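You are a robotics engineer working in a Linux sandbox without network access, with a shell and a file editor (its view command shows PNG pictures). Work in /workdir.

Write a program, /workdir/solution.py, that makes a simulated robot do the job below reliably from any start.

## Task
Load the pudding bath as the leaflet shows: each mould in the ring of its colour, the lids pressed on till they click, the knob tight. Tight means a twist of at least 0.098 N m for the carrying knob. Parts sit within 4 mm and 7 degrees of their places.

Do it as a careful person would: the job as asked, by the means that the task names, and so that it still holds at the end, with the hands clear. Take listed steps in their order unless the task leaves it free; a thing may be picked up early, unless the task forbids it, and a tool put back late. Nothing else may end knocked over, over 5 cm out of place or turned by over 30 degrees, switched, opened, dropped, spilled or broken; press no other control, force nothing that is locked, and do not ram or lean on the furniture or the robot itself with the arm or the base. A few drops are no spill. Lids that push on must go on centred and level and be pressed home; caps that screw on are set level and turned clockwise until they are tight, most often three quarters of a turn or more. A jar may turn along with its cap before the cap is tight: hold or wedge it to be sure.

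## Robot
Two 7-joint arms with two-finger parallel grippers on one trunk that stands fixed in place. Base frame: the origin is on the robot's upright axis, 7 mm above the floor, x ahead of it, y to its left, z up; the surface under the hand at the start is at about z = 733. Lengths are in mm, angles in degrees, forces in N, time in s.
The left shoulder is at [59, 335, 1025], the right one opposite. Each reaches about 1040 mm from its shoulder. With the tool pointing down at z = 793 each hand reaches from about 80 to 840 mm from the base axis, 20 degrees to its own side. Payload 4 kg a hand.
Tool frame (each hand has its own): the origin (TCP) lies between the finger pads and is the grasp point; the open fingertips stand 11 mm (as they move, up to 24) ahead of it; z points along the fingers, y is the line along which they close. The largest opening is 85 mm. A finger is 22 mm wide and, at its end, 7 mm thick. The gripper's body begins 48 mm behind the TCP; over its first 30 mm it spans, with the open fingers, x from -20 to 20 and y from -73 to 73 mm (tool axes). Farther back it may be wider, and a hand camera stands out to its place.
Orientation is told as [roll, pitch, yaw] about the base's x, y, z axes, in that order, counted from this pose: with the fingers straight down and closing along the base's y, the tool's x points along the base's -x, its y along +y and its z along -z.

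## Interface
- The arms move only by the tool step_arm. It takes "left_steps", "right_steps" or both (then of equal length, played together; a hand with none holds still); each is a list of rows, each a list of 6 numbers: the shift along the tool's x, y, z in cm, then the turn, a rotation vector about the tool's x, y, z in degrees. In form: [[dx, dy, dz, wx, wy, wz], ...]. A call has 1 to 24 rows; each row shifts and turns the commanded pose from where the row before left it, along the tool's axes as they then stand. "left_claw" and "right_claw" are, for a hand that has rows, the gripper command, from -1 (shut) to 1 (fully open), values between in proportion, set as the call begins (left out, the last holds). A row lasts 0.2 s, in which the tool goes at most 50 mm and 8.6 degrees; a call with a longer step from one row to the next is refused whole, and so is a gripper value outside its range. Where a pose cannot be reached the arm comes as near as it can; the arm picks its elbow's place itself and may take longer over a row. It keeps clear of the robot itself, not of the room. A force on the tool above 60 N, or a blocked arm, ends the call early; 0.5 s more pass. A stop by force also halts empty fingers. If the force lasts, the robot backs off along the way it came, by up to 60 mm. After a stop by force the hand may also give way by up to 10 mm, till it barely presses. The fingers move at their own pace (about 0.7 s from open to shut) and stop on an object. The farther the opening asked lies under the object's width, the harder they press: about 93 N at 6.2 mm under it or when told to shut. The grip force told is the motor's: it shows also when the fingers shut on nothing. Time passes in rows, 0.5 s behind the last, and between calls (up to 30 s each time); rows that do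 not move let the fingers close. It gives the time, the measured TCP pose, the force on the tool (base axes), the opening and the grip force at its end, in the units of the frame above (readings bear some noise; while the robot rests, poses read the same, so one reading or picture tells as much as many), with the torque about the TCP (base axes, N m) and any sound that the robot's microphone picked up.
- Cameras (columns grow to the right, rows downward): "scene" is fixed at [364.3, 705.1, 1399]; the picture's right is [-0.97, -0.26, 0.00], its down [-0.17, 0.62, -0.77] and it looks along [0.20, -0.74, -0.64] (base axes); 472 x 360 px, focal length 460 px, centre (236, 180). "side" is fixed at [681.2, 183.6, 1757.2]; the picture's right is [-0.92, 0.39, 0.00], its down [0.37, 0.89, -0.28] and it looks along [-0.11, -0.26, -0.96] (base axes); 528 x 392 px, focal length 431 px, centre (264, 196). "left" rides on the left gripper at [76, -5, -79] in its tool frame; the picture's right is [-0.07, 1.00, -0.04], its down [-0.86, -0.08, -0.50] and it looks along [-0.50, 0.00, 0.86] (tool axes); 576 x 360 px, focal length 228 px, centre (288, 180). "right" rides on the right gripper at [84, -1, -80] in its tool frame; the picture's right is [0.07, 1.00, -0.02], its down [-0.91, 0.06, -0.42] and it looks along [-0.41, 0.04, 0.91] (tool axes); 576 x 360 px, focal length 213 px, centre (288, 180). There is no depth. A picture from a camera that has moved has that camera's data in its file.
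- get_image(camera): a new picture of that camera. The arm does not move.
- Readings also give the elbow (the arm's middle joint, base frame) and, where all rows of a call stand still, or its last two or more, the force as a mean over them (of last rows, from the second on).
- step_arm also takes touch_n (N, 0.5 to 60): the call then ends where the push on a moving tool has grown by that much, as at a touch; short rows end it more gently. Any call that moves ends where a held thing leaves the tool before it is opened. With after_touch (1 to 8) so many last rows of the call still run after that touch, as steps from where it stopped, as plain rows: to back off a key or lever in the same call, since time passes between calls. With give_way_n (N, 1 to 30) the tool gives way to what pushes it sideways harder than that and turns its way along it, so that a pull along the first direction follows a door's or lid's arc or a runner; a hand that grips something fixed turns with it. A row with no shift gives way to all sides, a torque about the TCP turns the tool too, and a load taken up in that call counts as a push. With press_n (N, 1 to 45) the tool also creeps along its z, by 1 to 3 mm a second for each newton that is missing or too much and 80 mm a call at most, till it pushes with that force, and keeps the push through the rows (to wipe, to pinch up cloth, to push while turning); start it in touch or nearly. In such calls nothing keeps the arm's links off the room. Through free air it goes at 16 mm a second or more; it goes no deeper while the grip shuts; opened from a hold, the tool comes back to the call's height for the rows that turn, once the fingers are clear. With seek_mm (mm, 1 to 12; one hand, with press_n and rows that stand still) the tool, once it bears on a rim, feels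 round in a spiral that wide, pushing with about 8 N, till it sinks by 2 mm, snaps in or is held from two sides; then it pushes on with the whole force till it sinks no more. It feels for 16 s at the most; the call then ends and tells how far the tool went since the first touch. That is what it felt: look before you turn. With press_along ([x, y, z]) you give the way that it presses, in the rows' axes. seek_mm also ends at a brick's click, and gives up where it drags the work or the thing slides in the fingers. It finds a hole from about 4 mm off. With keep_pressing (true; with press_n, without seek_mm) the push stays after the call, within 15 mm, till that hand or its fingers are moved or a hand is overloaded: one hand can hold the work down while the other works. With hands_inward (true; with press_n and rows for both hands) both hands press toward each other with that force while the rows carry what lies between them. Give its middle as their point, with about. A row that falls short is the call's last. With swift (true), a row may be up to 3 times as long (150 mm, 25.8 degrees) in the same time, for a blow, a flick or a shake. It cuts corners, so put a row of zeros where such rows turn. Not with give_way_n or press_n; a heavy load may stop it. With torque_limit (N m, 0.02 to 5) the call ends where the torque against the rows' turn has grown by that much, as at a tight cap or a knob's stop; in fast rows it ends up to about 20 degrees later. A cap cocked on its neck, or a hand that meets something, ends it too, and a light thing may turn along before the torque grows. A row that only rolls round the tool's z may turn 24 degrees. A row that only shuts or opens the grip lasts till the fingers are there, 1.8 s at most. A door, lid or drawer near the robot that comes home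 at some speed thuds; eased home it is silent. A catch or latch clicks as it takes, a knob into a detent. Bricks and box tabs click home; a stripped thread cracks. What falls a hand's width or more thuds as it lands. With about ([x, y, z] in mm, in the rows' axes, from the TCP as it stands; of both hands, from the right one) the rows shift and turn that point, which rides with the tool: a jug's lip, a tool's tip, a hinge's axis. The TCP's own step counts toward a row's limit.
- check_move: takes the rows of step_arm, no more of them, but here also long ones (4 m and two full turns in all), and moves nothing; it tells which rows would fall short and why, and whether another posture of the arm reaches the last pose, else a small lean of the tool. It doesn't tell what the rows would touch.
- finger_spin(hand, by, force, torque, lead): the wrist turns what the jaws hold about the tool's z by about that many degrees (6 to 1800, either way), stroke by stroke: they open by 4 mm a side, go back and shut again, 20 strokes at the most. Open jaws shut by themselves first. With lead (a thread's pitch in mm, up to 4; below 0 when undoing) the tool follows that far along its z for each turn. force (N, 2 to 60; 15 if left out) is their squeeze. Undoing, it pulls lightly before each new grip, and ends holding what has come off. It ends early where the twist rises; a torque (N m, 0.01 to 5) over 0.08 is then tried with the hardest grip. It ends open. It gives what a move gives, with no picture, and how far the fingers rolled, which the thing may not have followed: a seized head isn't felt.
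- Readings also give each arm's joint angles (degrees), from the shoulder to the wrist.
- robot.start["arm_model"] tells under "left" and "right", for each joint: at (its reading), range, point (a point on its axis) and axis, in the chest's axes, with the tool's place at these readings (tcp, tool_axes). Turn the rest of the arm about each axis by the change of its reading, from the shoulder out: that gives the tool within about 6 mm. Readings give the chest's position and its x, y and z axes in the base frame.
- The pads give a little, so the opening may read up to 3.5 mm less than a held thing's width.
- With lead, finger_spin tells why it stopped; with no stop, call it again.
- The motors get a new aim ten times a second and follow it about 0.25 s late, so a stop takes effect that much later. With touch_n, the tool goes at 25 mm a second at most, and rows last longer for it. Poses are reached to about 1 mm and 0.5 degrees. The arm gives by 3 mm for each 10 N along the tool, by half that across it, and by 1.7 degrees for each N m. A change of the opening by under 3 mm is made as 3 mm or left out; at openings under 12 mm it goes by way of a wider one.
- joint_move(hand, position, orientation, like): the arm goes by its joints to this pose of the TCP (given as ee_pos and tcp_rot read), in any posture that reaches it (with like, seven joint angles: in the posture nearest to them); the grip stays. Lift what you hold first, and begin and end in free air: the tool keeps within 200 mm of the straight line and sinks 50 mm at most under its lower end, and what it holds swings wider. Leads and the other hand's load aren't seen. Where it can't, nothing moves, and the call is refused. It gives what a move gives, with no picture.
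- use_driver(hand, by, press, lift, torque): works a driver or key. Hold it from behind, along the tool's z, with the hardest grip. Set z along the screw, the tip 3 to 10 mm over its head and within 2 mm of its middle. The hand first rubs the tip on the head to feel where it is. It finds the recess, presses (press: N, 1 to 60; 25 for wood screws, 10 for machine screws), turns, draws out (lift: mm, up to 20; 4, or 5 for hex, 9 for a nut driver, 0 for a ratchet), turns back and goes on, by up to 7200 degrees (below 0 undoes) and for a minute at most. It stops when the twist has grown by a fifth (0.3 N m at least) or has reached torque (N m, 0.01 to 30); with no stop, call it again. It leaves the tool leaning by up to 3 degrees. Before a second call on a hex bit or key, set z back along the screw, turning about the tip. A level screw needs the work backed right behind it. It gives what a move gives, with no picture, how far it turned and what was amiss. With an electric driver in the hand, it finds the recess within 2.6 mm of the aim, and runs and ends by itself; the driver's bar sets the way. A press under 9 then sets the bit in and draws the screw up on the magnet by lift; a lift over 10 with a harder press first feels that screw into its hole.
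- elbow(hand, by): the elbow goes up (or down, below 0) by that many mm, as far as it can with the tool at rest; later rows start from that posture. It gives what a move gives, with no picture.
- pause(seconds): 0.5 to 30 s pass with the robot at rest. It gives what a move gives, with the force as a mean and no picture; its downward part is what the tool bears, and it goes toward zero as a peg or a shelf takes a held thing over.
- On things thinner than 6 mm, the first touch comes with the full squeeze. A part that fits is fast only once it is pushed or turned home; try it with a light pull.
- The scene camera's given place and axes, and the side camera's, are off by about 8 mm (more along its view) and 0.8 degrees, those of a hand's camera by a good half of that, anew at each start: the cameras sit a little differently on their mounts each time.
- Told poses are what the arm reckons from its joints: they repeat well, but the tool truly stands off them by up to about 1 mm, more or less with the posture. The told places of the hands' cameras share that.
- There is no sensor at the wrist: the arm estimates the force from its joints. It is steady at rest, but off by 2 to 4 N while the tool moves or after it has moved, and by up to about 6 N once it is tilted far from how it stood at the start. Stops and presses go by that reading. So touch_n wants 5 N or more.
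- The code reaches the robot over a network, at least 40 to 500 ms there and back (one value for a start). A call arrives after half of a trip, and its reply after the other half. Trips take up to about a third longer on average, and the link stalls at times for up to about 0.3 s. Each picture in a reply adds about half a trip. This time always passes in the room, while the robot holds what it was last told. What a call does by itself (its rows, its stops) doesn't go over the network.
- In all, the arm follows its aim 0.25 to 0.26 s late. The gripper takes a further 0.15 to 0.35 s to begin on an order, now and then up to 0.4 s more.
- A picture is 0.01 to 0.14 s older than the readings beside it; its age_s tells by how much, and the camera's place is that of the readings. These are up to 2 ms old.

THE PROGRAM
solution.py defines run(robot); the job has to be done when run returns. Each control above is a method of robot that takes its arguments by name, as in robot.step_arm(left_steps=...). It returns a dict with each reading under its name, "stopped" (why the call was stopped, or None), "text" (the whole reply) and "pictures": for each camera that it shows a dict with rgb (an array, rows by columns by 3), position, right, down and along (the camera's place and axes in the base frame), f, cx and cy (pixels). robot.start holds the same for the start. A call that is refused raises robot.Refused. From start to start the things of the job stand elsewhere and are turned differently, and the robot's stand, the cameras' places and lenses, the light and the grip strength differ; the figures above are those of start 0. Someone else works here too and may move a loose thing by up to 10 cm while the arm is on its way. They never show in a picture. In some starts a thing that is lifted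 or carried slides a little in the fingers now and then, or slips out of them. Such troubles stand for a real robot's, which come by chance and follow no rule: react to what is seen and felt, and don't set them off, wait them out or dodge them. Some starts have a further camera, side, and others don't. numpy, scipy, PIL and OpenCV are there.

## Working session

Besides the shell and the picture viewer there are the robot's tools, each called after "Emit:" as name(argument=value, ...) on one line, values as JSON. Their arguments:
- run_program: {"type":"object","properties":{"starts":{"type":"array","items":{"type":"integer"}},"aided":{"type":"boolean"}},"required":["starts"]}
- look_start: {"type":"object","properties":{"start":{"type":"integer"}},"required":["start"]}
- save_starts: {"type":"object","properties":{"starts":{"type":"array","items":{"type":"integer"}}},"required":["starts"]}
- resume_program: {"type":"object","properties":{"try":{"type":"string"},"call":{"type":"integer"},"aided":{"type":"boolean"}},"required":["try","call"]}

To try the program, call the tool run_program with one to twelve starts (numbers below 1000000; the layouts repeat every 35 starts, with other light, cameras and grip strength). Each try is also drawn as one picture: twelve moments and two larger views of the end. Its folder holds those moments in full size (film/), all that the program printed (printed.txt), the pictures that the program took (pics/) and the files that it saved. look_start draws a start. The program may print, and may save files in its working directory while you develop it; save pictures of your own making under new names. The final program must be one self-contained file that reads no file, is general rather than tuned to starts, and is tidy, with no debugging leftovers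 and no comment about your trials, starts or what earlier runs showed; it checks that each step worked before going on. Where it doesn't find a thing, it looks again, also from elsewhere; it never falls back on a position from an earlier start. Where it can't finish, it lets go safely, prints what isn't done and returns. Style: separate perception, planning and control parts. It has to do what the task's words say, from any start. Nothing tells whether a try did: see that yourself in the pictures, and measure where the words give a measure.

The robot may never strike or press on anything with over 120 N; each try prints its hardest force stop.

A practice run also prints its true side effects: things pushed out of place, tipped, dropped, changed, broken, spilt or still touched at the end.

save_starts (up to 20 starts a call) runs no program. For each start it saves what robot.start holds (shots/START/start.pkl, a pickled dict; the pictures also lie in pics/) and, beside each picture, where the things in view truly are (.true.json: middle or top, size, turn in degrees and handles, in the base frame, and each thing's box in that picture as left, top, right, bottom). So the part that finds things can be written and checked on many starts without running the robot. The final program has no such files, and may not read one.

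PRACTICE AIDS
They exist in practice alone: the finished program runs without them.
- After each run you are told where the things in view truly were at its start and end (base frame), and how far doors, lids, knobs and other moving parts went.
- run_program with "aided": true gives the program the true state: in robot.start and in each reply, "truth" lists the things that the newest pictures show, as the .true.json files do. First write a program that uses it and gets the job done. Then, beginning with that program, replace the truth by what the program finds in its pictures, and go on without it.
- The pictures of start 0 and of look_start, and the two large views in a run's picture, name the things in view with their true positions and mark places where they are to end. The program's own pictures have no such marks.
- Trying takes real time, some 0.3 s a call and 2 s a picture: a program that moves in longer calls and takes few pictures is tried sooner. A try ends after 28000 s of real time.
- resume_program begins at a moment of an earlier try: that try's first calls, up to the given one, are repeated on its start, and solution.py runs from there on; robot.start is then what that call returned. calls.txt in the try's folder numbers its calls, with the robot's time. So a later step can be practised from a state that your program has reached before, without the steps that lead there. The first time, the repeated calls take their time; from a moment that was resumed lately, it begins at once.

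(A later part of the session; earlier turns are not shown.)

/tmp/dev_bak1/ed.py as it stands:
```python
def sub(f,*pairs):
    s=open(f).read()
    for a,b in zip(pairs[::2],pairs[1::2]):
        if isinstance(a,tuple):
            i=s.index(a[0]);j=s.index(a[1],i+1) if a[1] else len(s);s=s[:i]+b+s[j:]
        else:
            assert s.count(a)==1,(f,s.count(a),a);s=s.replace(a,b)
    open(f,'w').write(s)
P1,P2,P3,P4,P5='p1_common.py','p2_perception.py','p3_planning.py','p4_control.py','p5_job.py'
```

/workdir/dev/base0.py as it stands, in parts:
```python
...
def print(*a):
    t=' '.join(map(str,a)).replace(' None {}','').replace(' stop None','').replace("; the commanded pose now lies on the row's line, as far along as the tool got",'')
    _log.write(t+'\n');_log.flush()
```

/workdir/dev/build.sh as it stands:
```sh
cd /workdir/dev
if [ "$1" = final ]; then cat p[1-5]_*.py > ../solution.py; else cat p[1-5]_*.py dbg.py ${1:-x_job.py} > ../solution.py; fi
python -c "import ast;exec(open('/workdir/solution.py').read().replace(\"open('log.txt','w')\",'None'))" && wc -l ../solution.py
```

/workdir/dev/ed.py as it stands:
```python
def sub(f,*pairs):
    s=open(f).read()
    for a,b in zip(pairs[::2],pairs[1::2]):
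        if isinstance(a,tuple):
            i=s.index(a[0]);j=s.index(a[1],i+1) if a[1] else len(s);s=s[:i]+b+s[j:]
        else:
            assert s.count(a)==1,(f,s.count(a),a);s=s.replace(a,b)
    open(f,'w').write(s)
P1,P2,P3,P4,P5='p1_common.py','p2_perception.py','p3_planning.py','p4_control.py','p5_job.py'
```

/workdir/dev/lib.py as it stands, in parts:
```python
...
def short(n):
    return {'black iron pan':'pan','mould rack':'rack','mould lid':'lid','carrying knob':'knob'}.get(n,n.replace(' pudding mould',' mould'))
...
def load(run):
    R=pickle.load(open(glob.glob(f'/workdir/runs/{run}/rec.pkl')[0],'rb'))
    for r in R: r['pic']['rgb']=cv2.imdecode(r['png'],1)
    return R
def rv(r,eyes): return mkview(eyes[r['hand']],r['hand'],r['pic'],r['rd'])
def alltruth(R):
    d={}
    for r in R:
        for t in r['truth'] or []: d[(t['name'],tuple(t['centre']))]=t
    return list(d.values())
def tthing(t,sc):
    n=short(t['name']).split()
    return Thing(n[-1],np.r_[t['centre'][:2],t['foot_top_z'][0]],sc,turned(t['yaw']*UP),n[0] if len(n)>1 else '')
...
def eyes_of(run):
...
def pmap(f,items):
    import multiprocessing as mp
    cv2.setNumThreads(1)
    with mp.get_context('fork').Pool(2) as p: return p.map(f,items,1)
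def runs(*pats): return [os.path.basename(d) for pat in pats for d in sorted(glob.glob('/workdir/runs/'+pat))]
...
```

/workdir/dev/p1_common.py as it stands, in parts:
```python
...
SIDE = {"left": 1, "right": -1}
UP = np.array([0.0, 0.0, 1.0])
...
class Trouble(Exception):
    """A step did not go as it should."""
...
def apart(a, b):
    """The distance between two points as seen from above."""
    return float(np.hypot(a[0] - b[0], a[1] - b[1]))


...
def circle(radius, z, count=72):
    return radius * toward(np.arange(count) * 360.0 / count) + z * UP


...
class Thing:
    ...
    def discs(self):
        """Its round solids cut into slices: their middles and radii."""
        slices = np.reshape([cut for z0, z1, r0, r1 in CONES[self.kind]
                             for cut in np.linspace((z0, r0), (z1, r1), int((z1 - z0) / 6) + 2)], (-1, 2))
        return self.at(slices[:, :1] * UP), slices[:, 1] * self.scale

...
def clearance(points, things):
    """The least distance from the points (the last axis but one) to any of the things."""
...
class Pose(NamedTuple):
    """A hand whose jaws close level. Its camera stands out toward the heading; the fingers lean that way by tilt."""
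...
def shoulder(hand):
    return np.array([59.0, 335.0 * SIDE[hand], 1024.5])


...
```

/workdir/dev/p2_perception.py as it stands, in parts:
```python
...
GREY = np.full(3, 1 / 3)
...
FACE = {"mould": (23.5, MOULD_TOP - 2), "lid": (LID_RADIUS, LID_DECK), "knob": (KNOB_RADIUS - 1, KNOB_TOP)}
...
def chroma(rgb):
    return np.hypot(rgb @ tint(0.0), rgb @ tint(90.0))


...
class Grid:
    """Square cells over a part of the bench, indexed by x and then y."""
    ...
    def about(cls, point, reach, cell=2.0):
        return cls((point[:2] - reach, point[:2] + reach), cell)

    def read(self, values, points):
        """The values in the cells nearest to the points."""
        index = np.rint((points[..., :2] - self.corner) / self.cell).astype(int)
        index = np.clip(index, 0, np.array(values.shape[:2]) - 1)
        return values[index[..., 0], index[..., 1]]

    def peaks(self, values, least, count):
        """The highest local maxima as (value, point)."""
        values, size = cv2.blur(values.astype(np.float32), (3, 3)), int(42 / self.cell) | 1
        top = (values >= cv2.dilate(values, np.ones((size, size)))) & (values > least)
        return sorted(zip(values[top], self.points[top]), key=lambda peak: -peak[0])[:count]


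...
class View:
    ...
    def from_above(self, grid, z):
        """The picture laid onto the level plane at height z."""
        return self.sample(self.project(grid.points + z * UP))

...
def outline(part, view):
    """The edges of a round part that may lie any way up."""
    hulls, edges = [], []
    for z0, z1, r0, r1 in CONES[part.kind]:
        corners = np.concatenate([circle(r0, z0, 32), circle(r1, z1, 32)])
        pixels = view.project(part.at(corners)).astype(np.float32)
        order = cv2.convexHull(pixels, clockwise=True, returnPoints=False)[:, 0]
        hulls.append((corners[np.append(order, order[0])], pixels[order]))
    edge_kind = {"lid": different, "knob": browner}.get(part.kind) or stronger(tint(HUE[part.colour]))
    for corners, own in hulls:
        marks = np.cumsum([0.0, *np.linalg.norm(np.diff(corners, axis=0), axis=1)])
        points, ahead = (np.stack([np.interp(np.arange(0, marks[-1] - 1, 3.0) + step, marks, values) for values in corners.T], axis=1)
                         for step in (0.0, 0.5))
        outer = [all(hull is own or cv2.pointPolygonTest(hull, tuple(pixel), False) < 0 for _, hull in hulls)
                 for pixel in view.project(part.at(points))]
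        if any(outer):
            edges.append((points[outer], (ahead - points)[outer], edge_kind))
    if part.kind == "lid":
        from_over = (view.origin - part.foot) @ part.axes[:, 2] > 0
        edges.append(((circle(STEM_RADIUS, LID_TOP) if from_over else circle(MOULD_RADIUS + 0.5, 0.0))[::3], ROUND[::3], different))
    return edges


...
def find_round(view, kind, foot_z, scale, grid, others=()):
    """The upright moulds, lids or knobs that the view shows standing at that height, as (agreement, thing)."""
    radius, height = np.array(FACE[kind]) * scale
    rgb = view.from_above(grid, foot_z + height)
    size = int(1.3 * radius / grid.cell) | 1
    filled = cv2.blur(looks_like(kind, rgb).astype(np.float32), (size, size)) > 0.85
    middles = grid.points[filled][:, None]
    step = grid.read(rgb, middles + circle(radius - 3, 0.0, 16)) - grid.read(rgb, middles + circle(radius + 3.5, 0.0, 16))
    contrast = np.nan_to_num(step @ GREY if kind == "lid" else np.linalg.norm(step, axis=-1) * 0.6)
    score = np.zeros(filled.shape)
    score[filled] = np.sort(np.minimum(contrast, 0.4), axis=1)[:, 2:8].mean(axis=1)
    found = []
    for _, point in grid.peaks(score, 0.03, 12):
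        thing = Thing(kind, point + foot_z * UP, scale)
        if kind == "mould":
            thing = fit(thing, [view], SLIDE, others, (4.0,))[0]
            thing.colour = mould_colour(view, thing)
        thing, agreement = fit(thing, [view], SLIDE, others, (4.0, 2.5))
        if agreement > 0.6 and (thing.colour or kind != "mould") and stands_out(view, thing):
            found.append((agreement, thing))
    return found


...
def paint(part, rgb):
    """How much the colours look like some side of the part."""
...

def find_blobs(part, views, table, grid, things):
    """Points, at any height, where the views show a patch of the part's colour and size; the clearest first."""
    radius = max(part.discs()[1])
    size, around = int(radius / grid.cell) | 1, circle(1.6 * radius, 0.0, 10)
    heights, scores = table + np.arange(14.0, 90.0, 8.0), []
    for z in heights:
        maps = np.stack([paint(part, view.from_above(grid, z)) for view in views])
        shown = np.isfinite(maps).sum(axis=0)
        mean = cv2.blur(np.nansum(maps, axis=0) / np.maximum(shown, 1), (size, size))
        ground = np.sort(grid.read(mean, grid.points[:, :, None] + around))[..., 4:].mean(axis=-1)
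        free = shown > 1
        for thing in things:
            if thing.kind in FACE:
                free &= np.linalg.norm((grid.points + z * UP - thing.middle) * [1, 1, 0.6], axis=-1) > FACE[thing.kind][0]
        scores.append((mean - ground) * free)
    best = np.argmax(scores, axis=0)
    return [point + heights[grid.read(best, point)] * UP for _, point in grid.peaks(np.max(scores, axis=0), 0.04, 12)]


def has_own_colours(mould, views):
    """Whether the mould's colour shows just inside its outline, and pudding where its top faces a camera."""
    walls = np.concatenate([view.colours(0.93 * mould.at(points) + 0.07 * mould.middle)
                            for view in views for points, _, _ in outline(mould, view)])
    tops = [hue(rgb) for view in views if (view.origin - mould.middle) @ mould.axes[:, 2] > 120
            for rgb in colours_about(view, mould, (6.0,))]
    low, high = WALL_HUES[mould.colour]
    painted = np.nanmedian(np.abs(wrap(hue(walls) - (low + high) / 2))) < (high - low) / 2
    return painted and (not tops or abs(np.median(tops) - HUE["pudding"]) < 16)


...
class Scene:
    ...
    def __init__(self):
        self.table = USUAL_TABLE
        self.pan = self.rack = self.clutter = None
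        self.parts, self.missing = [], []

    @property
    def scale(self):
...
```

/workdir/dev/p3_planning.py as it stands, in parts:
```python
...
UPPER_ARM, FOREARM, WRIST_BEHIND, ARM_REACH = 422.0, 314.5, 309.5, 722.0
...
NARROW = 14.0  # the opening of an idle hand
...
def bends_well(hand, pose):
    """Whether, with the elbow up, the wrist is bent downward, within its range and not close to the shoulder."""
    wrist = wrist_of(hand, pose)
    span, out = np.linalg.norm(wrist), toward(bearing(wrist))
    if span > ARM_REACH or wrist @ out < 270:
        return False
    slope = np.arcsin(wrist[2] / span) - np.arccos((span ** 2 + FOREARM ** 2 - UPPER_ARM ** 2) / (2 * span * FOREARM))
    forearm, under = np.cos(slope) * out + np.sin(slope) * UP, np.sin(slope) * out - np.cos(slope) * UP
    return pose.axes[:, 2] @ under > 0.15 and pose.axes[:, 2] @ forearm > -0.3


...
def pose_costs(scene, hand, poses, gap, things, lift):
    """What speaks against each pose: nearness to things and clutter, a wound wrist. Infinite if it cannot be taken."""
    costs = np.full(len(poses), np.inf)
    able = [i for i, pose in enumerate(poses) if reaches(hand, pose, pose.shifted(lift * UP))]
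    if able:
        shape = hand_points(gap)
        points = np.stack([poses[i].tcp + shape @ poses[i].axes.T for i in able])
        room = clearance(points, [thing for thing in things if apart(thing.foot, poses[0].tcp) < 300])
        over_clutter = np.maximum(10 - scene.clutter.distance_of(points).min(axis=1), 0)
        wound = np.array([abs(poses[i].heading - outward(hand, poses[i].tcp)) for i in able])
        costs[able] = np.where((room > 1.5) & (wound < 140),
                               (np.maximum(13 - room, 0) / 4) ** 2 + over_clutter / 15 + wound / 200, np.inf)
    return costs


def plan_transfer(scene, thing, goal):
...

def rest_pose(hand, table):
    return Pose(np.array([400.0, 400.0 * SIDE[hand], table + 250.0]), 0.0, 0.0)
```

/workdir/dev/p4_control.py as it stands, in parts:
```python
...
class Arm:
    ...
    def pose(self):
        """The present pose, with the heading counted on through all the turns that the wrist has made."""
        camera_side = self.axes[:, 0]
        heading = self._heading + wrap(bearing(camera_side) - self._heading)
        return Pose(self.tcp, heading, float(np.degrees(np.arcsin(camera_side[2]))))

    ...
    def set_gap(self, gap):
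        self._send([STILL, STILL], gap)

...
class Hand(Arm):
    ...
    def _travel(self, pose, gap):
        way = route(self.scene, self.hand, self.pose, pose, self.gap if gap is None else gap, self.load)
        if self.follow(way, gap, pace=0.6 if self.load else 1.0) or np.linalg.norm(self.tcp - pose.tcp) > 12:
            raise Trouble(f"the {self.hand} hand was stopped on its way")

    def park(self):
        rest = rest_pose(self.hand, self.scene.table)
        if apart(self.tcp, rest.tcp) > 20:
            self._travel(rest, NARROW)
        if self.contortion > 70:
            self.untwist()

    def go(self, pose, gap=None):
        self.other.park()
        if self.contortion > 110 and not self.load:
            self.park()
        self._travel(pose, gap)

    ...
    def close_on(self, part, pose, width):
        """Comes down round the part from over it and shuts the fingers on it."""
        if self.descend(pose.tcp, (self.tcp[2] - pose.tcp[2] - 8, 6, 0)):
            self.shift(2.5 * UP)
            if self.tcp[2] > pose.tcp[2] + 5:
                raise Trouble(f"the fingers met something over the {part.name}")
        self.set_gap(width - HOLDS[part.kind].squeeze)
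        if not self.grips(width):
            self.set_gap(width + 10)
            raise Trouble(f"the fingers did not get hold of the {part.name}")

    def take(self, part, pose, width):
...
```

```bash
cd /workdir/dev && cat > e.py <<'EOF'
from ed import *
sub(P3,'''within its range and not close to the shoulder."""''','''within its range and clear of trunk and shoulders."""''',
'''    if span > ARM_REACH or wrist @ out < 270:
''','''    if span > ARM_REACH or wrist[0] < 120 or any(apart(shoulder(hand) + wrist, shoulder(side)) < 270 for side in SIDE):
''',
'''    """What speaks against each pose: nearness to things and clutter, a wound wrist. Infinite if it cannot be taken."""
''','''    """What speaks against each pose: things and clutter close by, a wound wrist, a setback. Infinite if it cannot be taken."""
''',
'''over_clutter / 15 + wound / 200, np.inf)
''','''over_clutter / 15 + wound / 200, np.inf)
    for failed in scene.setbacks[hand]:
        costs += [3.0 * (apart(pose.tcp, failed.tcp) < 20) * (1 + (apart(pose[1:], failed[1:]) < 35)) for pose in poses]
''',
('def rest_pose',None),'''def rest_poses(hand, table, clear_of=None):
    """Where an idle hand may wait, well away from that pose of the other hand."""
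    poses = [Pose(np.array([400.0, aside * SIDE[hand], table + 250.0]), 0.0, 0.0) for aside in (400.0, 520.0)]
    return poses[1:] if clear_of and apart(clear_of.tcp, poses[0].tcp) < 220 else poses


''')
sub(P2,'''        self.parts, self.missing = [], []
''','''        self.parts, self.missing = [], []
        self.setbacks = {hand: [] for hand in SIDE}  # the poses that a hand did not get to, or got no hold in
''',
('def find_blobs','def has_own_colours'),'''def relief(part, rgb):
    """Where a map shows edges without colour: all that sets the shaded side of a lid off from the table."""
    return (cv2.morphologyEx((rgb @ GREY).astype(np.float32), cv2.MORPH_GRADIENT, np.ones((3, 3))) > 0.1) & (chroma(rgb) < 0.2)


def find_blobs(part, views, table, grid, things):
    """Points, at any height, where the views show a patch of the part's colour and size; the clearest first."""
    radius = max(part.discs()[1])
    size, around = int(radius / grid.cell) | 1, circle(1.6 * radius, 0.0, 10)
    heights, scores = table + np.arange(14.0, 90.0, 8.0), []
    for z in heights:
        maps = np.stack([paint(part, view.from_above(grid, z)) for view in views])
        shown = np.isfinite(maps).sum(axis=0)
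        mean = cv2.blur(np.nansum(maps, axis=0) / np.maximum(shown, 1), (size, size))
        ground = np.sort(grid.read(mean, grid.points[:, :, None] + around))[..., 4:].mean(axis=-1)
        free = shown > 1
        for thing in things:
            if thing.kind in FACE:
                free &= np.linalg.norm((grid.points + z * UP - thing.middle) * [1, 1, 0.6], axis=-1) > FACE[thing.kind][0]
        scores.append((mean - ground) * free)
    best = np.argmax(scores, axis=0)
    return [point + heights[grid.read(best, point)] * UP for _, point in grid.peaks(np.max(scores, axis=0), 0.04, 12)]


''')
sub(P2,('def relief','def find_blobs'),'',
'''def has_own_colours''','''def find_bumps(part, views, table, grid, things):
    """Points on the table where the views agree on edges that no known thing accounts for; a lid may show no more."""
    radius, z = max(part.discs()[1]), table + 14.0
    lights = np.stack([view.from_above(grid, z) @ GREY for view in views])
    edges = np.stack([cv2.morphologyEx(np.nan_to_num(light), cv2.MORPH_GRADIENT, np.ones((3, 3))) > 0.1 for light in lights])
    shown = np.isfinite(lights)
    share = (edges & shown).sum(axis=0) / np.maximum(shown.sum(axis=0), 2)
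    size = int(2 * radius / grid.cell) | 1
    free = clearance(grid.points.reshape(-1, 1, 3) + table * UP, things).reshape(share.shape) > 0.7 * radius
    return [point + z * UP for _, point in grid.peaks(cv2.blur(share ** 2, (size, size)) * free, 0.4, 6)]


def has_own_colours''',
'''    found = []
    for number, point in enumerate(points):''','''    if part.kind == "lid":
        points += find_bumps(part, views, table, grid, things)
    found = []
    for number, point in enumerate(points):''')
sub(P4,'''pose.tcp) > 12:
''','''pose.tcp) > 12:
            self.scene.setbacks[self.hand].append(pose)
''',('    def park(self):','        if self.contortion > 70'),'''    def park(self, clear_of=None):
        rests = rest_poses(self.hand, self.scene.table, clear_of)
        if all(apart(self.tcp, rest.tcp) > 20 for rest in rests):
            self._travel(rests[0], NARROW)
''','''        self.other.park()
        if self.contortion > 110''','''        self.other.park(clear_of=pose)
        if self.contortion > 110''',
'''                raise Trouble(f"the fingers met something''','''                self.scene.setbacks[self.hand].append(pose)
                raise Trouble(f"the fingers met something''',
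'''            self.set_gap(width + 10)
            raise Trouble(f"the fingers did not''','''            self.set_gap(width + 10)
            self.scene.setbacks[self.hand].append(pose)
            raise Trouble(f"the fingers did not''')
EOF
python e.py; grep -n "rest_pose\b\|\.park(" p*.py; sed -n '/    def peaks/,/^$/p' p2_perception.py; cat > t43.py <<'EOF'
from lib import *
def one(run):
    if not os.path.exists(f'/workdir/runs/{run}/rec.pkl') or 'DROP lid' not in open(f'/workdir/runs/{run}/log.txt').read(): return []
    R=load(run);eyes,s=eyes_of(run);T=eyes['left'].table;out=[];done=set()
    for tag,g in itertools.groupby(R,key=lambda r:r['tag']):
        g=list(g);sv=tag=='survey' and len(g)>=16
        if not(sv or tag.endswith('inspect:lid')): continue
        g=g[:16] if sv else g[:4];tr=alltruth(g)
        for t in tr:
            if t['name']=='mould lid' and t['tilt']>60 and t['foot_top_z'][0]<T+4 and (sv,tuple(t['centre'])) not in done:
                done.add((sv,tuple(t['centre'])));vs=[rv(r,eyes) for r in g]
                th=[tthing(x,s) for x in tr if x is not t and short(x['name']).split()[-1] in ('pan','rack','mould','lid','knob')]
                lid=tthing(t,s);grid=Grid(cell=3.) if sv else Grid.about(lid.foot,130.);o=[run,'survey' if sv else 'insp',t['tilt']]
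                for f in (find_blobs,find_bumps):
                    d=[np.linalg.norm(p-t['centre']) for p in f(lid,vs,T,grid,th)] or [999];o+=[(int(np.argmin(d)),round(min(d)))]
                out.append(o)
    return out
for o in sum(pmap(one,runs('03*','04[89]*')),[]): print(*o)
EOF
timeout 550 python t43.py
```

```text
p4_control.py:192:        self.other.park(clear_of=pose)
p4_control.py:194:            self.park()
    def peaks(self, values, least, count):
        """The highest local maxima as (value, point)."""
        values, size = cv2.blur(values.astype(np.float32), (3, 3)), int(42 / self.cell) | 1
        top = (values >= cv2.dilate(values, np.ones((size, size)))) & (values > least)
        return sorted(zip(values[top], self.points[top]), key=lambda peak: -peak[0])[:count]

049_start64 survey 142 (5, 110) (2, 3)
049_start64 insp 142 (0, 2) (0, 6)
049_start64 insp 142 (2, 8) (0, 6)
049_start64 survey 142 (8, 319) (2, 7)
049_start64 insp 142 (3, 70) (0, 4)
049_start92 survey 130 (8, 7) (5, 13)
049_start92 insp 130 (0, 4) (0, 13)
```

```bash
cd /workdir/dev && python -c "
from ed import *
sub(P2,'* free, 0.4, 6)]','* free, 0.4, 10)]')" && sh build.sh x_drop2.py; tail -5 p3_planning.py | cat -A | cut -c1-60; head -2 p4_control.py
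```

```text
2070 ../solution.py
    """Where an idle hand may wait, well away from that pose
    poses = [Pose(np.array([400.0, aside * SIDE[hand], table
    return poses[1:] if clear_of and apart(clear_of.tcp, pos
$
$
# ======================================================================================
# Control
```

Emit:
run_program(starts=[64,93,94,95,96,97,98,99], aided=true)

```text
start 64: the program ran to its end; ended at 1623 s after 734 calls; force stops 0; side effects: none; picture: runs/050_start64/film.png
truly, at the start (base frame, mm): black iron pan middle [674.0, 23.0, 765.0], turned -81.0 degrees; mould rack middle [800.0, 11.0, 792.0], turned -91.0 degrees; red pudding mould middle [573.0, -124.0, 770.0], turned 69.0 degrees; yellow pudding mould middle [545.0, 128.0, 770.0], turned 107.0 degrees; green pudding mould middle [444.0, -267.0, 770.0], turned 46.0 degrees; blue pudding mould middle [488.0, 171.0, 770.0], turned -92.0 degrees; mould lid middle [565.0, 251.0, 759.0], turned 110.0 degrees; mould lid middle [735.0, -197.0, 759.0], turned -91.0 degrees; mould lid middle [527.0, -257.0, 759.0], turned 176.0 degrees; mould lid middle [628.0, -289.0, 759.0], turned 9.0 degrees; carrying knob middle [461.0, 0.0, 759.0], turned -4.0 degrees; lime pick middle [575.0, -372.0, 779.0], turned -94.0 degrees; tasting spoon middle [573.0, -423.0, 792.0], turned -94.0 degrees; lime pick middle [629.0, -376.0, 779.0], turned -94.0 degrees; tasting spoon middle [627.0, -426.0, 792.0], turned -94.0 degrees; lime pick middle [683.0, -379.0, 779.0], turned -94.0 degrees
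truly, at the end (base frame, mm): black iron pan middle [674.0, 23.0, 765.0], turned -82.0 degrees; mould rack middle [673.0, 24.0, 798.0], turned -83.0 degrees; red pudding mould middle [659.0, 135.0, 782.0], turned -134.0 degrees; yellow pudding mould middle [668.0, 71.0, 782.0], turned 102.0 degrees; green pudding mould middle [680.0, -22.0, 782.0], turned 92.0 degrees; blue pudding mould middle [689.0, -86.0, 782.0], turned -92.0 degrees; mould lid middle [659.0, 135.0, 812.0], turned 100.0 degrees; mould lid middle [689.0, -86.0, 812.0], turned -115.0 degrees; mould lid middle [668.0, 71.0, 812.0], turned -131.0 degrees; mould lid middle [680.0, -22.0, 812.0], turned 64.0 degrees; carrying knob middle [673.0, 24.0, 845.0], turned -61.0 degrees; tasting spoon middle [573.0, -423.0, 792.0], turned -94.0 degrees; lime pick middle [575.0, -372.0, 779.0], turned -94.0 degrees; orange pudding pot middle [529.0, -524.0, 771.0], turned -152.0 degrees; tasting spoon middle [627.0, -426.0, 792.0], turned -94.0 degrees; lime pick middle [629.0, -376.0, 779.0], turned -94.0 degrees
Mishap: the red mould slipped out of the fingers.
Mishap: the lid slipped out of the fingers.
Mishap: the knob slipped out of the fingers.
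The pudding bath is loaded.
calls 734 pics 165 cpu 211

start 93: the program ran to its end; ended at 1573 s after 790 calls; force stops 0; side effects: none; picture: runs/050_start93/film.png
truly, at the start (base frame, mm): black iron pan middle [642.0, 57.0, 760.0], turned -93.0 degrees; mould rack middle [745.0, 72.0, 788.0], turned -94.0 degrees; red pudding mould middle [797.0, -209.0, 765.0], turned 138.0 degrees; yellow pudding mould middle [608.0, 335.0, 765.0], turned -33.0 degrees; green pudding mould middle [560.0, 191.0, 765.0], turned 100.0 degrees; blue pudding mould middle [545.0, 28.0, 765.0], turned 67.0 degrees; mould lid middle [454.0, 149.0, 753.0], turned -178.0 degrees; mould lid middle [435.0, 39.0, 753.0], turned 17.0 degrees; mould lid middle [470.0, -116.0, 753.0], turned 26.0 degrees; mould lid middle [563.0, -178.0, 753.0], turned -162.0 degrees; carrying knob middle [456.0, 307.0, 754.0], turned 41.0 degrees; lime pick middle [576.0, -315.0, 774.0], turned -67.0 degrees; lime pick middle [626.0, -293.0, 774.0], turned -66.0 degrees; tasting spoon middle [597.0, -362.0, 787.0], turned -67.0 degrees; lime pick middle [677.0, -271.0, 774.0], turned -67.0 degrees; tasting spoon middle [647.0, -340.0, 787.0], turned -67.0 degrees
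truly, at the end (base frame, mm): black iron pan middle [642.0, 57.0, 760.0], turned -93.0 degrees; mould rack middle [643.0, 57.0, 793.0], turned -93.0 degrees; red pudding mould middle [648.0, 170.0, 777.0], turned -125.0 degrees; yellow pudding mould middle [646.0, 106.0, 777.0], turned -81.0 degrees; green pudding mould middle [640.0, 10.0, 777.0], turned 70.0 degrees; blue pudding mould middle [637.0, -56.0, 777.0], turned 71.0 degrees; mould lid middle [648.0, 170.0, 808.0], turned -173.0 degrees; mould lid middle [646.0, 106.0, 808.0], turned 16.0 degrees; mould lid middle [637.0, -56.0, 808.0], turned 20.0 degrees; mould lid middle [640.0, 10.0, 808.0], turned -143.0 degrees; carrying knob middle [643.0, 57.0, 842.0], turned -115.0 degrees; orange pudding pot middle [469.0, -434.0, 766.0], turned -145.0 degrees; lime pick middle [576.0, -315.0, 774.0], turned -67.0 degrees; tasting spoon middle [597.0, -362.0, 787.0], turned -67.0 degrees; pink pudding pot middle [458.0, -573.0, 766.0], turned -82.0 degrees; tasting spoon middle [647.0, -340.0, 787.0], turned -67.0 degrees
Mishap: the rack slipped out of the fingers.
Mishap: the red mould slipped out of the fingers.
Mishap: the lid slipped out of the fingers.
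Mishap: the knob slipped out of the fingers.
The pudding bath is loaded.
calls 790 pics 170 cpu 217

start 94: the program ran to its end; ended at 1776 s after 906 calls; force stops 0; side effects: none; picture: runs/050_start94/film.png
truly, at the start (base frame, mm): black iron pan middle [660.0, -139.0, 755.0], turned 82.0 degrees; mould rack middle [769.0, -132.0, 783.0], turned -97.0 degrees; red pudding mould middle [525.0, -206.0, 760.0], turned -151.0 degrees; yellow pudding mould middle [690.0, 113.0, 760.0], turned 175.0 degrees; green pudding mould middle [419.0, -156.0, 760.0], turned -150.0 degrees; blue pudding mould middle [501.0, -90.0, 760.0], turned 46.0 degrees; mould lid middle [544.0, 59.0, 748.0], turned -32.0 degrees; mould lid middle [570.0, -45.0, 748.0], turned 78.0 degrees; mould lid middle [350.0, -284.0, 748.0], turned 138.0 degrees; mould lid middle [540.0, -404.0, 748.0], turned 32.0 degrees; carrying knob middle [665.0, -397.0, 749.0], turned 84.0 degrees; lime pick middle [566.0, -502.0, 770.0], turned -105.0 degrees; lime pick middle [618.0, -518.0, 770.0], turned -105.0 degrees; tasting spoon middle [550.0, -555.0, 784.0], turned -105.0 degrees; tasting spoon middle [605.0, -570.0, 784.0], turned -105.0 degrees; lime pick middle [675.0, -533.0, 770.0], turned -105.0 degrees
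truly, at the end (base frame, mm): black iron pan middle [660.0, -139.0, 755.0], turned 82.0 degrees; mould rack middle [658.0, -139.0, 789.0], turned -99.0 degrees; red pudding mould middle [674.0, -24.0, 773.0], turned -145.0 degrees; yellow pudding mould middle [665.0, -90.0, 773.0], turned 169.0 degrees; green pudding mould middle [651.0, -188.0, 773.0], turned -147.0 degrees; blue pudding mould middle [642.0, -254.0, 773.0], turned 103.0 degrees; mould lid middle [665.0, -90.0, 804.0], turned -41.0 degrees; mould lid middle [674.0, -24.0, 804.0], turned 74.0 degrees; mould lid middle [642.0, -254.0, 804.0], turned 136.0 degrees; mould lid middle [651.0, -188.0, 804.0], turned 85.0 degrees; carrying knob middle [658.0, -139.0, 839.0], turned -134.0 degrees; lime pick middle [566.0, -502.0, 770.0], turned -105.0 degrees; tasting spoon middle [550.0, -555.0, 784.0], turned -105.0 degrees; orange pudding pot middle [456.0, -612.0, 761.0], turned -48.0 degrees; lime pick middle [618.0, -518.0, 770.0], turned -105.0 degrees; tasting spoon middle [605.0, -570.0, 784.0], turned -105.0 degrees
Mishap: the blue mould slipped out of the fingers.
Mishap: the lid slipped out of the fingers.
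Mishap: the knob slipped out of the fingers.
Mishap: the fingers met something over the knob.
Mishap: no hand can get at the fallen knob.
Mishap: no hand can get at the fallen knob.
Mishap: the fingers met something over the knob.
The pudding bath is loaded.
calls 906 pics 234 cpu 375

start 95: the program ran to its end; ended at 1372 s after 656 calls; force stops 0; side effects: none; picture: runs/050_start95/film.png
truly, at the start (base frame, mm): black iron pan middle [618.0, 62.0, 753.0], turned -88.0 degrees; mould rack middle [750.0, 39.0, 780.0], turned -99.0 degrees; red pudding mould middle [512.0, -42.0, 758.0], turned -53.0 degrees; yellow pudding mould middle [749.0, 323.0, 758.0], turned 0.0 degrees; green pudding mould middle [490.0, 91.0, 758.0], turned 31.0 degrees; blue pudding mould middle [401.0, -67.0, 758.0], turned -101.0 degrees; mould lid middle [474.0, 216.0, 747.0], turned 170.0 degrees; mould lid middle [678.0, 299.0, 747.0], turned -101.0 degrees; mould lid middle [418.0, -175.0, 747.0], turned -22.0 degrees; mould lid middle [728.0, -152.0, 747.0], turned -52.0 degrees; carrying knob middle [834.0, -185.0, 747.0], turned -129.0 degrees; lime pick middle [534.0, -259.0, 770.0], turned -96.0 degrees; tasting spoon middle [528.0, -316.0, 783.0], turned -96.0 degrees; lime pick middle [592.0, -265.0, 770.0], turned -96.0 degrees; tasting spoon middle [586.0, -322.0, 783.0], turned -96.0 degrees; lime pick middle [649.0, -274.0, 770.0], turned -96.0 degrees
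truly, at the end (base frame, mm): black iron pan middle [618.0, 62.0, 753.0], turned -88.0 degrees; mould rack middle [617.0, 61.0, 786.0], turned -88.0 degrees; red pudding mould middle [613.0, 172.0, 770.0], turned -31.0 degrees; yellow pudding mould middle [616.0, 107.0, 770.0], turned -43.0 degrees; green pudding mould middle [619.0, 13.0, 770.0], turned 20.0 degrees; blue pudding mould middle [622.0, -50.0, 770.0], turned -97.0 degrees; mould lid middle [616.0, 107.0, 800.0], turned 145.0 degrees; mould lid middle [613.0, 172.0, 800.0], turned -110.0 degrees; mould lid middle [622.0, -50.0, 800.0], turned -27.0 degrees; mould lid middle [619.0, 13.0, 800.0], turned -69.0 degrees; carrying knob middle [617.0, 61.0, 833.0], turned 146.0 degrees; orange pudding pot middle [485.0, -450.0, 758.0], turned -129.0 degrees; tasting spoon middle [528.0, -316.0, 783.0], turned -96.0 degrees; pink pudding pot middle [460.0, -543.0, 758.0], turned -150.0 degrees; lime pick middle [534.0, -259.0, 770.0], turned -96.0 degrees; tasting spoon middle [586.0, -322.0, 783.0], turned -96.0 degrees
Mishap: the blue mould slipped out of the fingers.
Mishap: the lid slipped out of the fingers.
Mishap: the knob slipped out of the fingers.
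The pudding bath is loaded.
calls 656 pics 141 cpu 187

start 96: the program ran to its end; ended at 1395 s after 716 calls; force stops 0; side effects: none; picture: runs/050_start96/film.png
truly, at the start (base frame, mm): black iron pan middle [662.0, 33.0, 766.0], turned -90.0 degrees; mould rack middle [774.0, 49.0, 795.0], turned -87.0 degrees; red pudding mould middle [569.0, -19.0, 772.0], turned 138.0 degrees; yellow pudding mould middle [428.0, -76.0, 772.0], turned -133.0 degrees; green pudding mould middle [382.0, 105.0, 772.0], turned 48.0 degrees; blue pudding mould middle [563.0, 73.0, 772.0], turned 50.0 degrees; mould lid middle [860.0, -197.0, 759.0], turned 114.0 degrees; mould lid middle [468.0, 9.0, 759.0], turned 6.0 degrees; mould lid middle [511.0, -238.0, 759.0], turned 12.0 degrees; mould lid middle [754.0, -234.0, 759.0], turned -26.0 degrees; carrying knob middle [445.0, 208.0, 760.0], turned -167.0 degrees; lime pick middle [575.0, -369.0, 781.0], turned -41.0 degrees; lime pick middle [615.0, -324.0, 781.0], turned -41.0 degrees; lime pick middle [652.0, -282.0, 781.0], turned -41.0 degrees; tasting spoon middle [616.0, -402.0, 794.0], turned -41.0 degrees; tasting spoon middle [653.0, -360.0, 794.0], turned -41.0 degrees
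truly, at the end (base frame, mm): black iron pan middle [662.0, 33.0, 766.0], turned -90.0 degrees; mould rack middle [664.0, 34.0, 801.0], turned -90.0 degrees; red pudding mould middle [663.0, 152.0, 785.0], turned 140.0 degrees; yellow pudding mould middle [665.0, 84.0, 785.0], turned -141.0 degrees; green pudding mould middle [664.0, -16.0, 785.0], turned 47.0 degrees; blue pudding mould middle [664.0, -85.0, 785.0], turned 52.0 degrees; mould lid middle [664.0, -85.0, 817.0], turned 139.0 degrees; mould lid middle [663.0, 152.0, 817.0], turned 28.0 degrees; mould lid middle [664.0, -16.0, 817.0], turned 30.0 degrees; mould lid middle [665.0, 84.0, 817.0], turned 89.0 degrees; carrying knob middle [664.0, 34.0, 852.0], turned 17.0 degrees; lime pick middle [575.0, -369.0, 781.0], turned -41.0 degrees; tasting spoon middle [616.0, -402.0, 794.0], turned -41.0 degrees; orange pudding pot middle [549.0, -534.0, 770.0], turned -34.0 degrees; lime pick middle [615.0, -324.0, 781.0], turned -41.0 degrees; tasting spoon middle [653.0, -360.0, 794.0], turned -41.0 degrees
Mishap: the yellow mould slipped out of the fingers.
Mishap: the lid slipped out of the fingers.
Mishap: the knob slipped out of the fingers.
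The pudding bath is loaded.
calls 716 pics 148 cpu 170

start 97: the program ran to its end; ended at 1543 s after 799 calls; force stops 0; side effects: none; picture: runs/050_start97/film.png
truly, at the start (base frame, mm): black iron pan middle [640.0, -22.0, 767.0], turned -87.0 degrees; mould rack middle [757.0, 206.0, 793.0], turned 83.0 degrees; red pudding mould middle [458.0, 106.0, 771.0], turned -105.0 degrees; yellow pudding mould middle [461.0, -184.0, 771.0], turned -15.0 degrees; green pudding mould middle [526.0, -45.0, 771.0], turned 169.0 degrees; blue pudding mould middle [503.0, 296.0, 771.0], turned -37.0 degrees; mould lid middle [786.0, -72.0, 760.0], turned -129.0 degrees; mould lid middle [404.0, 194.0, 760.0], turned 14.0 degrees; mould lid middle [568.0, 264.0, 760.0], turned -89.0 degrees; mould lid middle [445.0, -75.0, 760.0], turned -143.0 degrees; carrying knob middle [724.0, -245.0, 761.0], turned -1.0 degrees; lime pick middle [611.0, -270.0, 783.0], turned -45.0 degrees; lime pick middle [571.0, -311.0, 783.0], turned -45.0 degrees; lime pick middle [530.0, -351.0, 783.0], turned -45.0 degrees; tasting spoon middle [649.0, -308.0, 797.0], turned -45.0 degrees; tasting spoon middle [609.0, -348.0, 797.0], turned -45.0 degrees
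truly, at the end (base frame, mm): black iron pan middle [640.0, -22.0, 767.0], turned -87.0 degrees; mould rack middle [639.0, -23.0, 799.0], turned -87.0 degrees; red pudding mould middle [633.0, 86.0, 784.0], turned -93.0 degrees; yellow pudding mould middle [638.0, 22.0, 784.0], turned 17.0 degrees; green pudding mould middle [642.0, -70.0, 784.0], turned 174.0 degrees; blue pudding mould middle [645.0, -133.0, 784.0], turned -65.0 degrees; mould lid middle [638.0, 22.0, 813.0], turned -96.0 degrees; mould lid middle [645.0, -133.0, 813.0], turned -26.0 degrees; mould lid middle [633.0, 86.0, 813.0], turned -103.0 degrees; mould lid middle [642.0, -70.0, 813.0], turned -135.0 degrees; carrying knob middle [661.0, -15.0, 793.0], turned 5.0 degrees; lime pick middle [530.0, -351.0, 783.0], turned -45.0 degrees; tasting spoon middle [568.0, -388.0, 797.0], turned -45.0 degrees; orange pudding pot middle [524.0, -459.0, 775.0], turned -135.0 degrees; lime pick middle [571.0, -311.0, 783.0], turned -45.0 degrees; tasting spoon middle [609.0, -348.0, 797.0], turned -45.0 degrees
Mishap: the red mould slipped out of the fingers.
Mishap: the lid slipped out of the fingers.
Mishap: the knob slipped out of the fingers.
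Mishap: no hand can get at the fallen knob.
Mishap: no knob is to be seen.
Mishap: no hand can get at the fallen knob.
Mishap: no hand can get at the fallen knob.
Mishap: no hand can get at the fallen knob.
Mishap: no hand can get at the fallen knob.
Mishap: no hand can get at the fallen knob.
Not done: knob onto the post; knob tight; rack square in the pan.
calls 799 pics 298 cpu 543

start 98: the program ran to its end; ended at 1736 s after 754 calls; force stops 0; side effects: none; picture: runs/050_start98/film.png
truly, at the start (base frame, mm): black iron pan middle [676.0, 24.0, 754.0], turned -86.0 degrees; mould rack middle [789.0, 29.0, 783.0], turned -84.0 degrees; red pudding mould middle [445.0, 46.0, 759.0], turned 15.0 degrees; yellow pudding mould middle [569.0, 43.0, 759.0], turned -157.0 degrees; green pudding mould middle [515.0, -106.0, 759.0], turned 47.0 degrees; blue pudding mould middle [727.0, 280.0, 759.0], turned 65.0 degrees; mould lid middle [552.0, 214.0, 747.0], turned 128.0 degrees; mould lid middle [483.0, 276.0, 747.0], turned 25.0 degrees; mould lid middle [639.0, -208.0, 747.0], turned 84.0 degrees; mould lid middle [853.0, -272.0, 747.0], turned 20.0 degrees; carrying knob middle [771.0, -222.0, 748.0], turned 126.0 degrees; lime pick middle [667.0, -334.0, 768.0], turned -76.0 degrees; tasting spoon middle [678.0, -387.0, 781.0], turned -76.0 degrees; lime pick middle [719.0, -323.0, 768.0], turned -76.0 degrees; tasting spoon middle [732.0, -374.0, 781.0], turned -76.0 degrees; orange pudding pot middle [590.0, -497.0, 760.0], turned -93.0 degrees
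truly, at the end (base frame, mm): black iron pan middle [676.0, 24.0, 754.0], turned -87.0 degrees; mould rack middle [676.0, 25.0, 789.0], turned -87.0 degrees; red pudding mould middle [668.0, 144.0, 772.0], turned 27.0 degrees; yellow pudding mould middle [673.0, 75.0, 772.0], turned -170.0 degrees; green pudding mould middle [678.0, -26.0, 772.0], turned 64.0 degrees; blue pudding mould middle [684.0, -94.0, 772.0], turned 31.0 degrees; mould lid middle [668.0, 144.0, 805.0], turned 130.0 degrees; mould lid middle [673.0, 75.0, 805.0], turned -8.0 degrees; mould lid middle [678.0, -26.0, 805.0], turned 114.0 degrees; mould lid middle [684.0, -94.0, 805.0], turned 60.0 degrees; carrying knob middle [676.0, 25.0, 840.0], turned -119.0 degrees; lime pick middle [667.0, -335.0, 768.0], turned -76.0 degrees; pink pudding pot middle [593.0, -570.0, 760.0], turned -91.0 degrees; tasting spoon middle [678.0, -387.0, 781.0], turned -76.0 degrees; lime pick middle [719.0, -323.0, 768.0], turned -76.0 degrees; tasting spoon middle [732.0, -374.0, 781.0], turned -76.0 degrees
Mishap: the blue mould slipped out of the fingers.
Mishap: the lid slipped out of the fingers.
Mishap: the knob slipped out of the fingers.
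Mishap: the fingers met something over the knob.
The pudding bath is loaded.
calls 754 pics 174 cpu 241

start 99: the program ran to its end; ended at 1377 s after 682 calls; force stops 0; side effects: none; picture: runs/050_start99/film.png
truly, at the start (base frame, mm): black iron pan middle [674.0, 23.0, 765.0], turned -81.0 degrees; mould rack middle [800.0, 11.0, 792.0], turned -91.0 degrees; red pudding mould middle [573.0, -124.0, 770.0], turned 69.0 degrees; yellow pudding mould middle [545.0, 128.0, 770.0], turned 107.0 degrees; green pudding mould middle [444.0, -267.0, 770.0], turned 46.0 degrees; blue pudding mould middle [488.0, 171.0, 770.0], turned -92.0 degrees; mould lid middle [565.0, 251.0, 759.0], turned 110.0 degrees; mould lid middle [735.0, -197.0, 759.0], turned -91.0 degrees; mould lid middle [527.0, -257.0, 759.0], turned 176.0 degrees; mould lid middle [628.0, -289.0, 759.0], turned 9.0 degrees; carrying knob middle [461.0, 0.0, 759.0], turned -4.0 degrees; lime pick middle [575.0, -372.0, 779.0], turned -94.0 degrees; lime pick middle [629.0, -376.0, 779.0], turned -94.0 degrees; tasting spoon middle [573.0, -422.0, 792.0], turned -94.0 degrees; lime pick middle [683.0, -379.0, 779.0], turned -94.0 degrees; tasting spoon middle [627.0, -426.0, 792.0], turned -94.0 degrees
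truly, at the end (base frame, mm): black iron pan middle [674.0, 23.0, 765.0], turned -81.0 degrees; mould rack middle [674.0, 23.0, 798.0], turned -82.0 degrees; red pudding mould middle [657.0, 133.0, 782.0], turned 101.0 degrees; yellow pudding mould middle [667.0, 70.0, 782.0], turned 102.0 degrees; green pudding mould middle [680.0, -23.0, 782.0], turned 92.0 degrees; blue pudding mould middle [691.0, -86.0, 782.0], turned -92.0 degrees; mould lid middle [657.0, 133.0, 812.0], turned 170.0 degrees; mould lid middle [667.0, 70.0, 812.0], turned -38.0 degrees; mould lid middle [691.0, -86.0, 812.0], turned -174.0 degrees; mould lid middle [680.0, -23.0, 812.0], turned 54.0 degrees; carrying knob middle [674.0, 23.0, 845.0], turned 71.0 degrees; tasting spoon middle [573.0, -422.0, 792.0], turned -94.0 degrees; lime pick middle [575.0, -372.0, 779.0], turned -94.0 degrees; orange pudding pot middle [529.0, -524.0, 771.0], turned -152.0 degrees; tasting spoon middle [627.0, -426.0, 792.0], turned -94.0 degrees; lime pick middle [629.0, -376.0, 779.0], turned -94.0 degrees
Mishap: the red mould slipped out of the fingers.
Mishap: the lid slipped out of the fingers.
Mishap: the knob slipped out of the fingers.
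The pudding bath is loaded.
calls 682 pics 146 cpu 186
```

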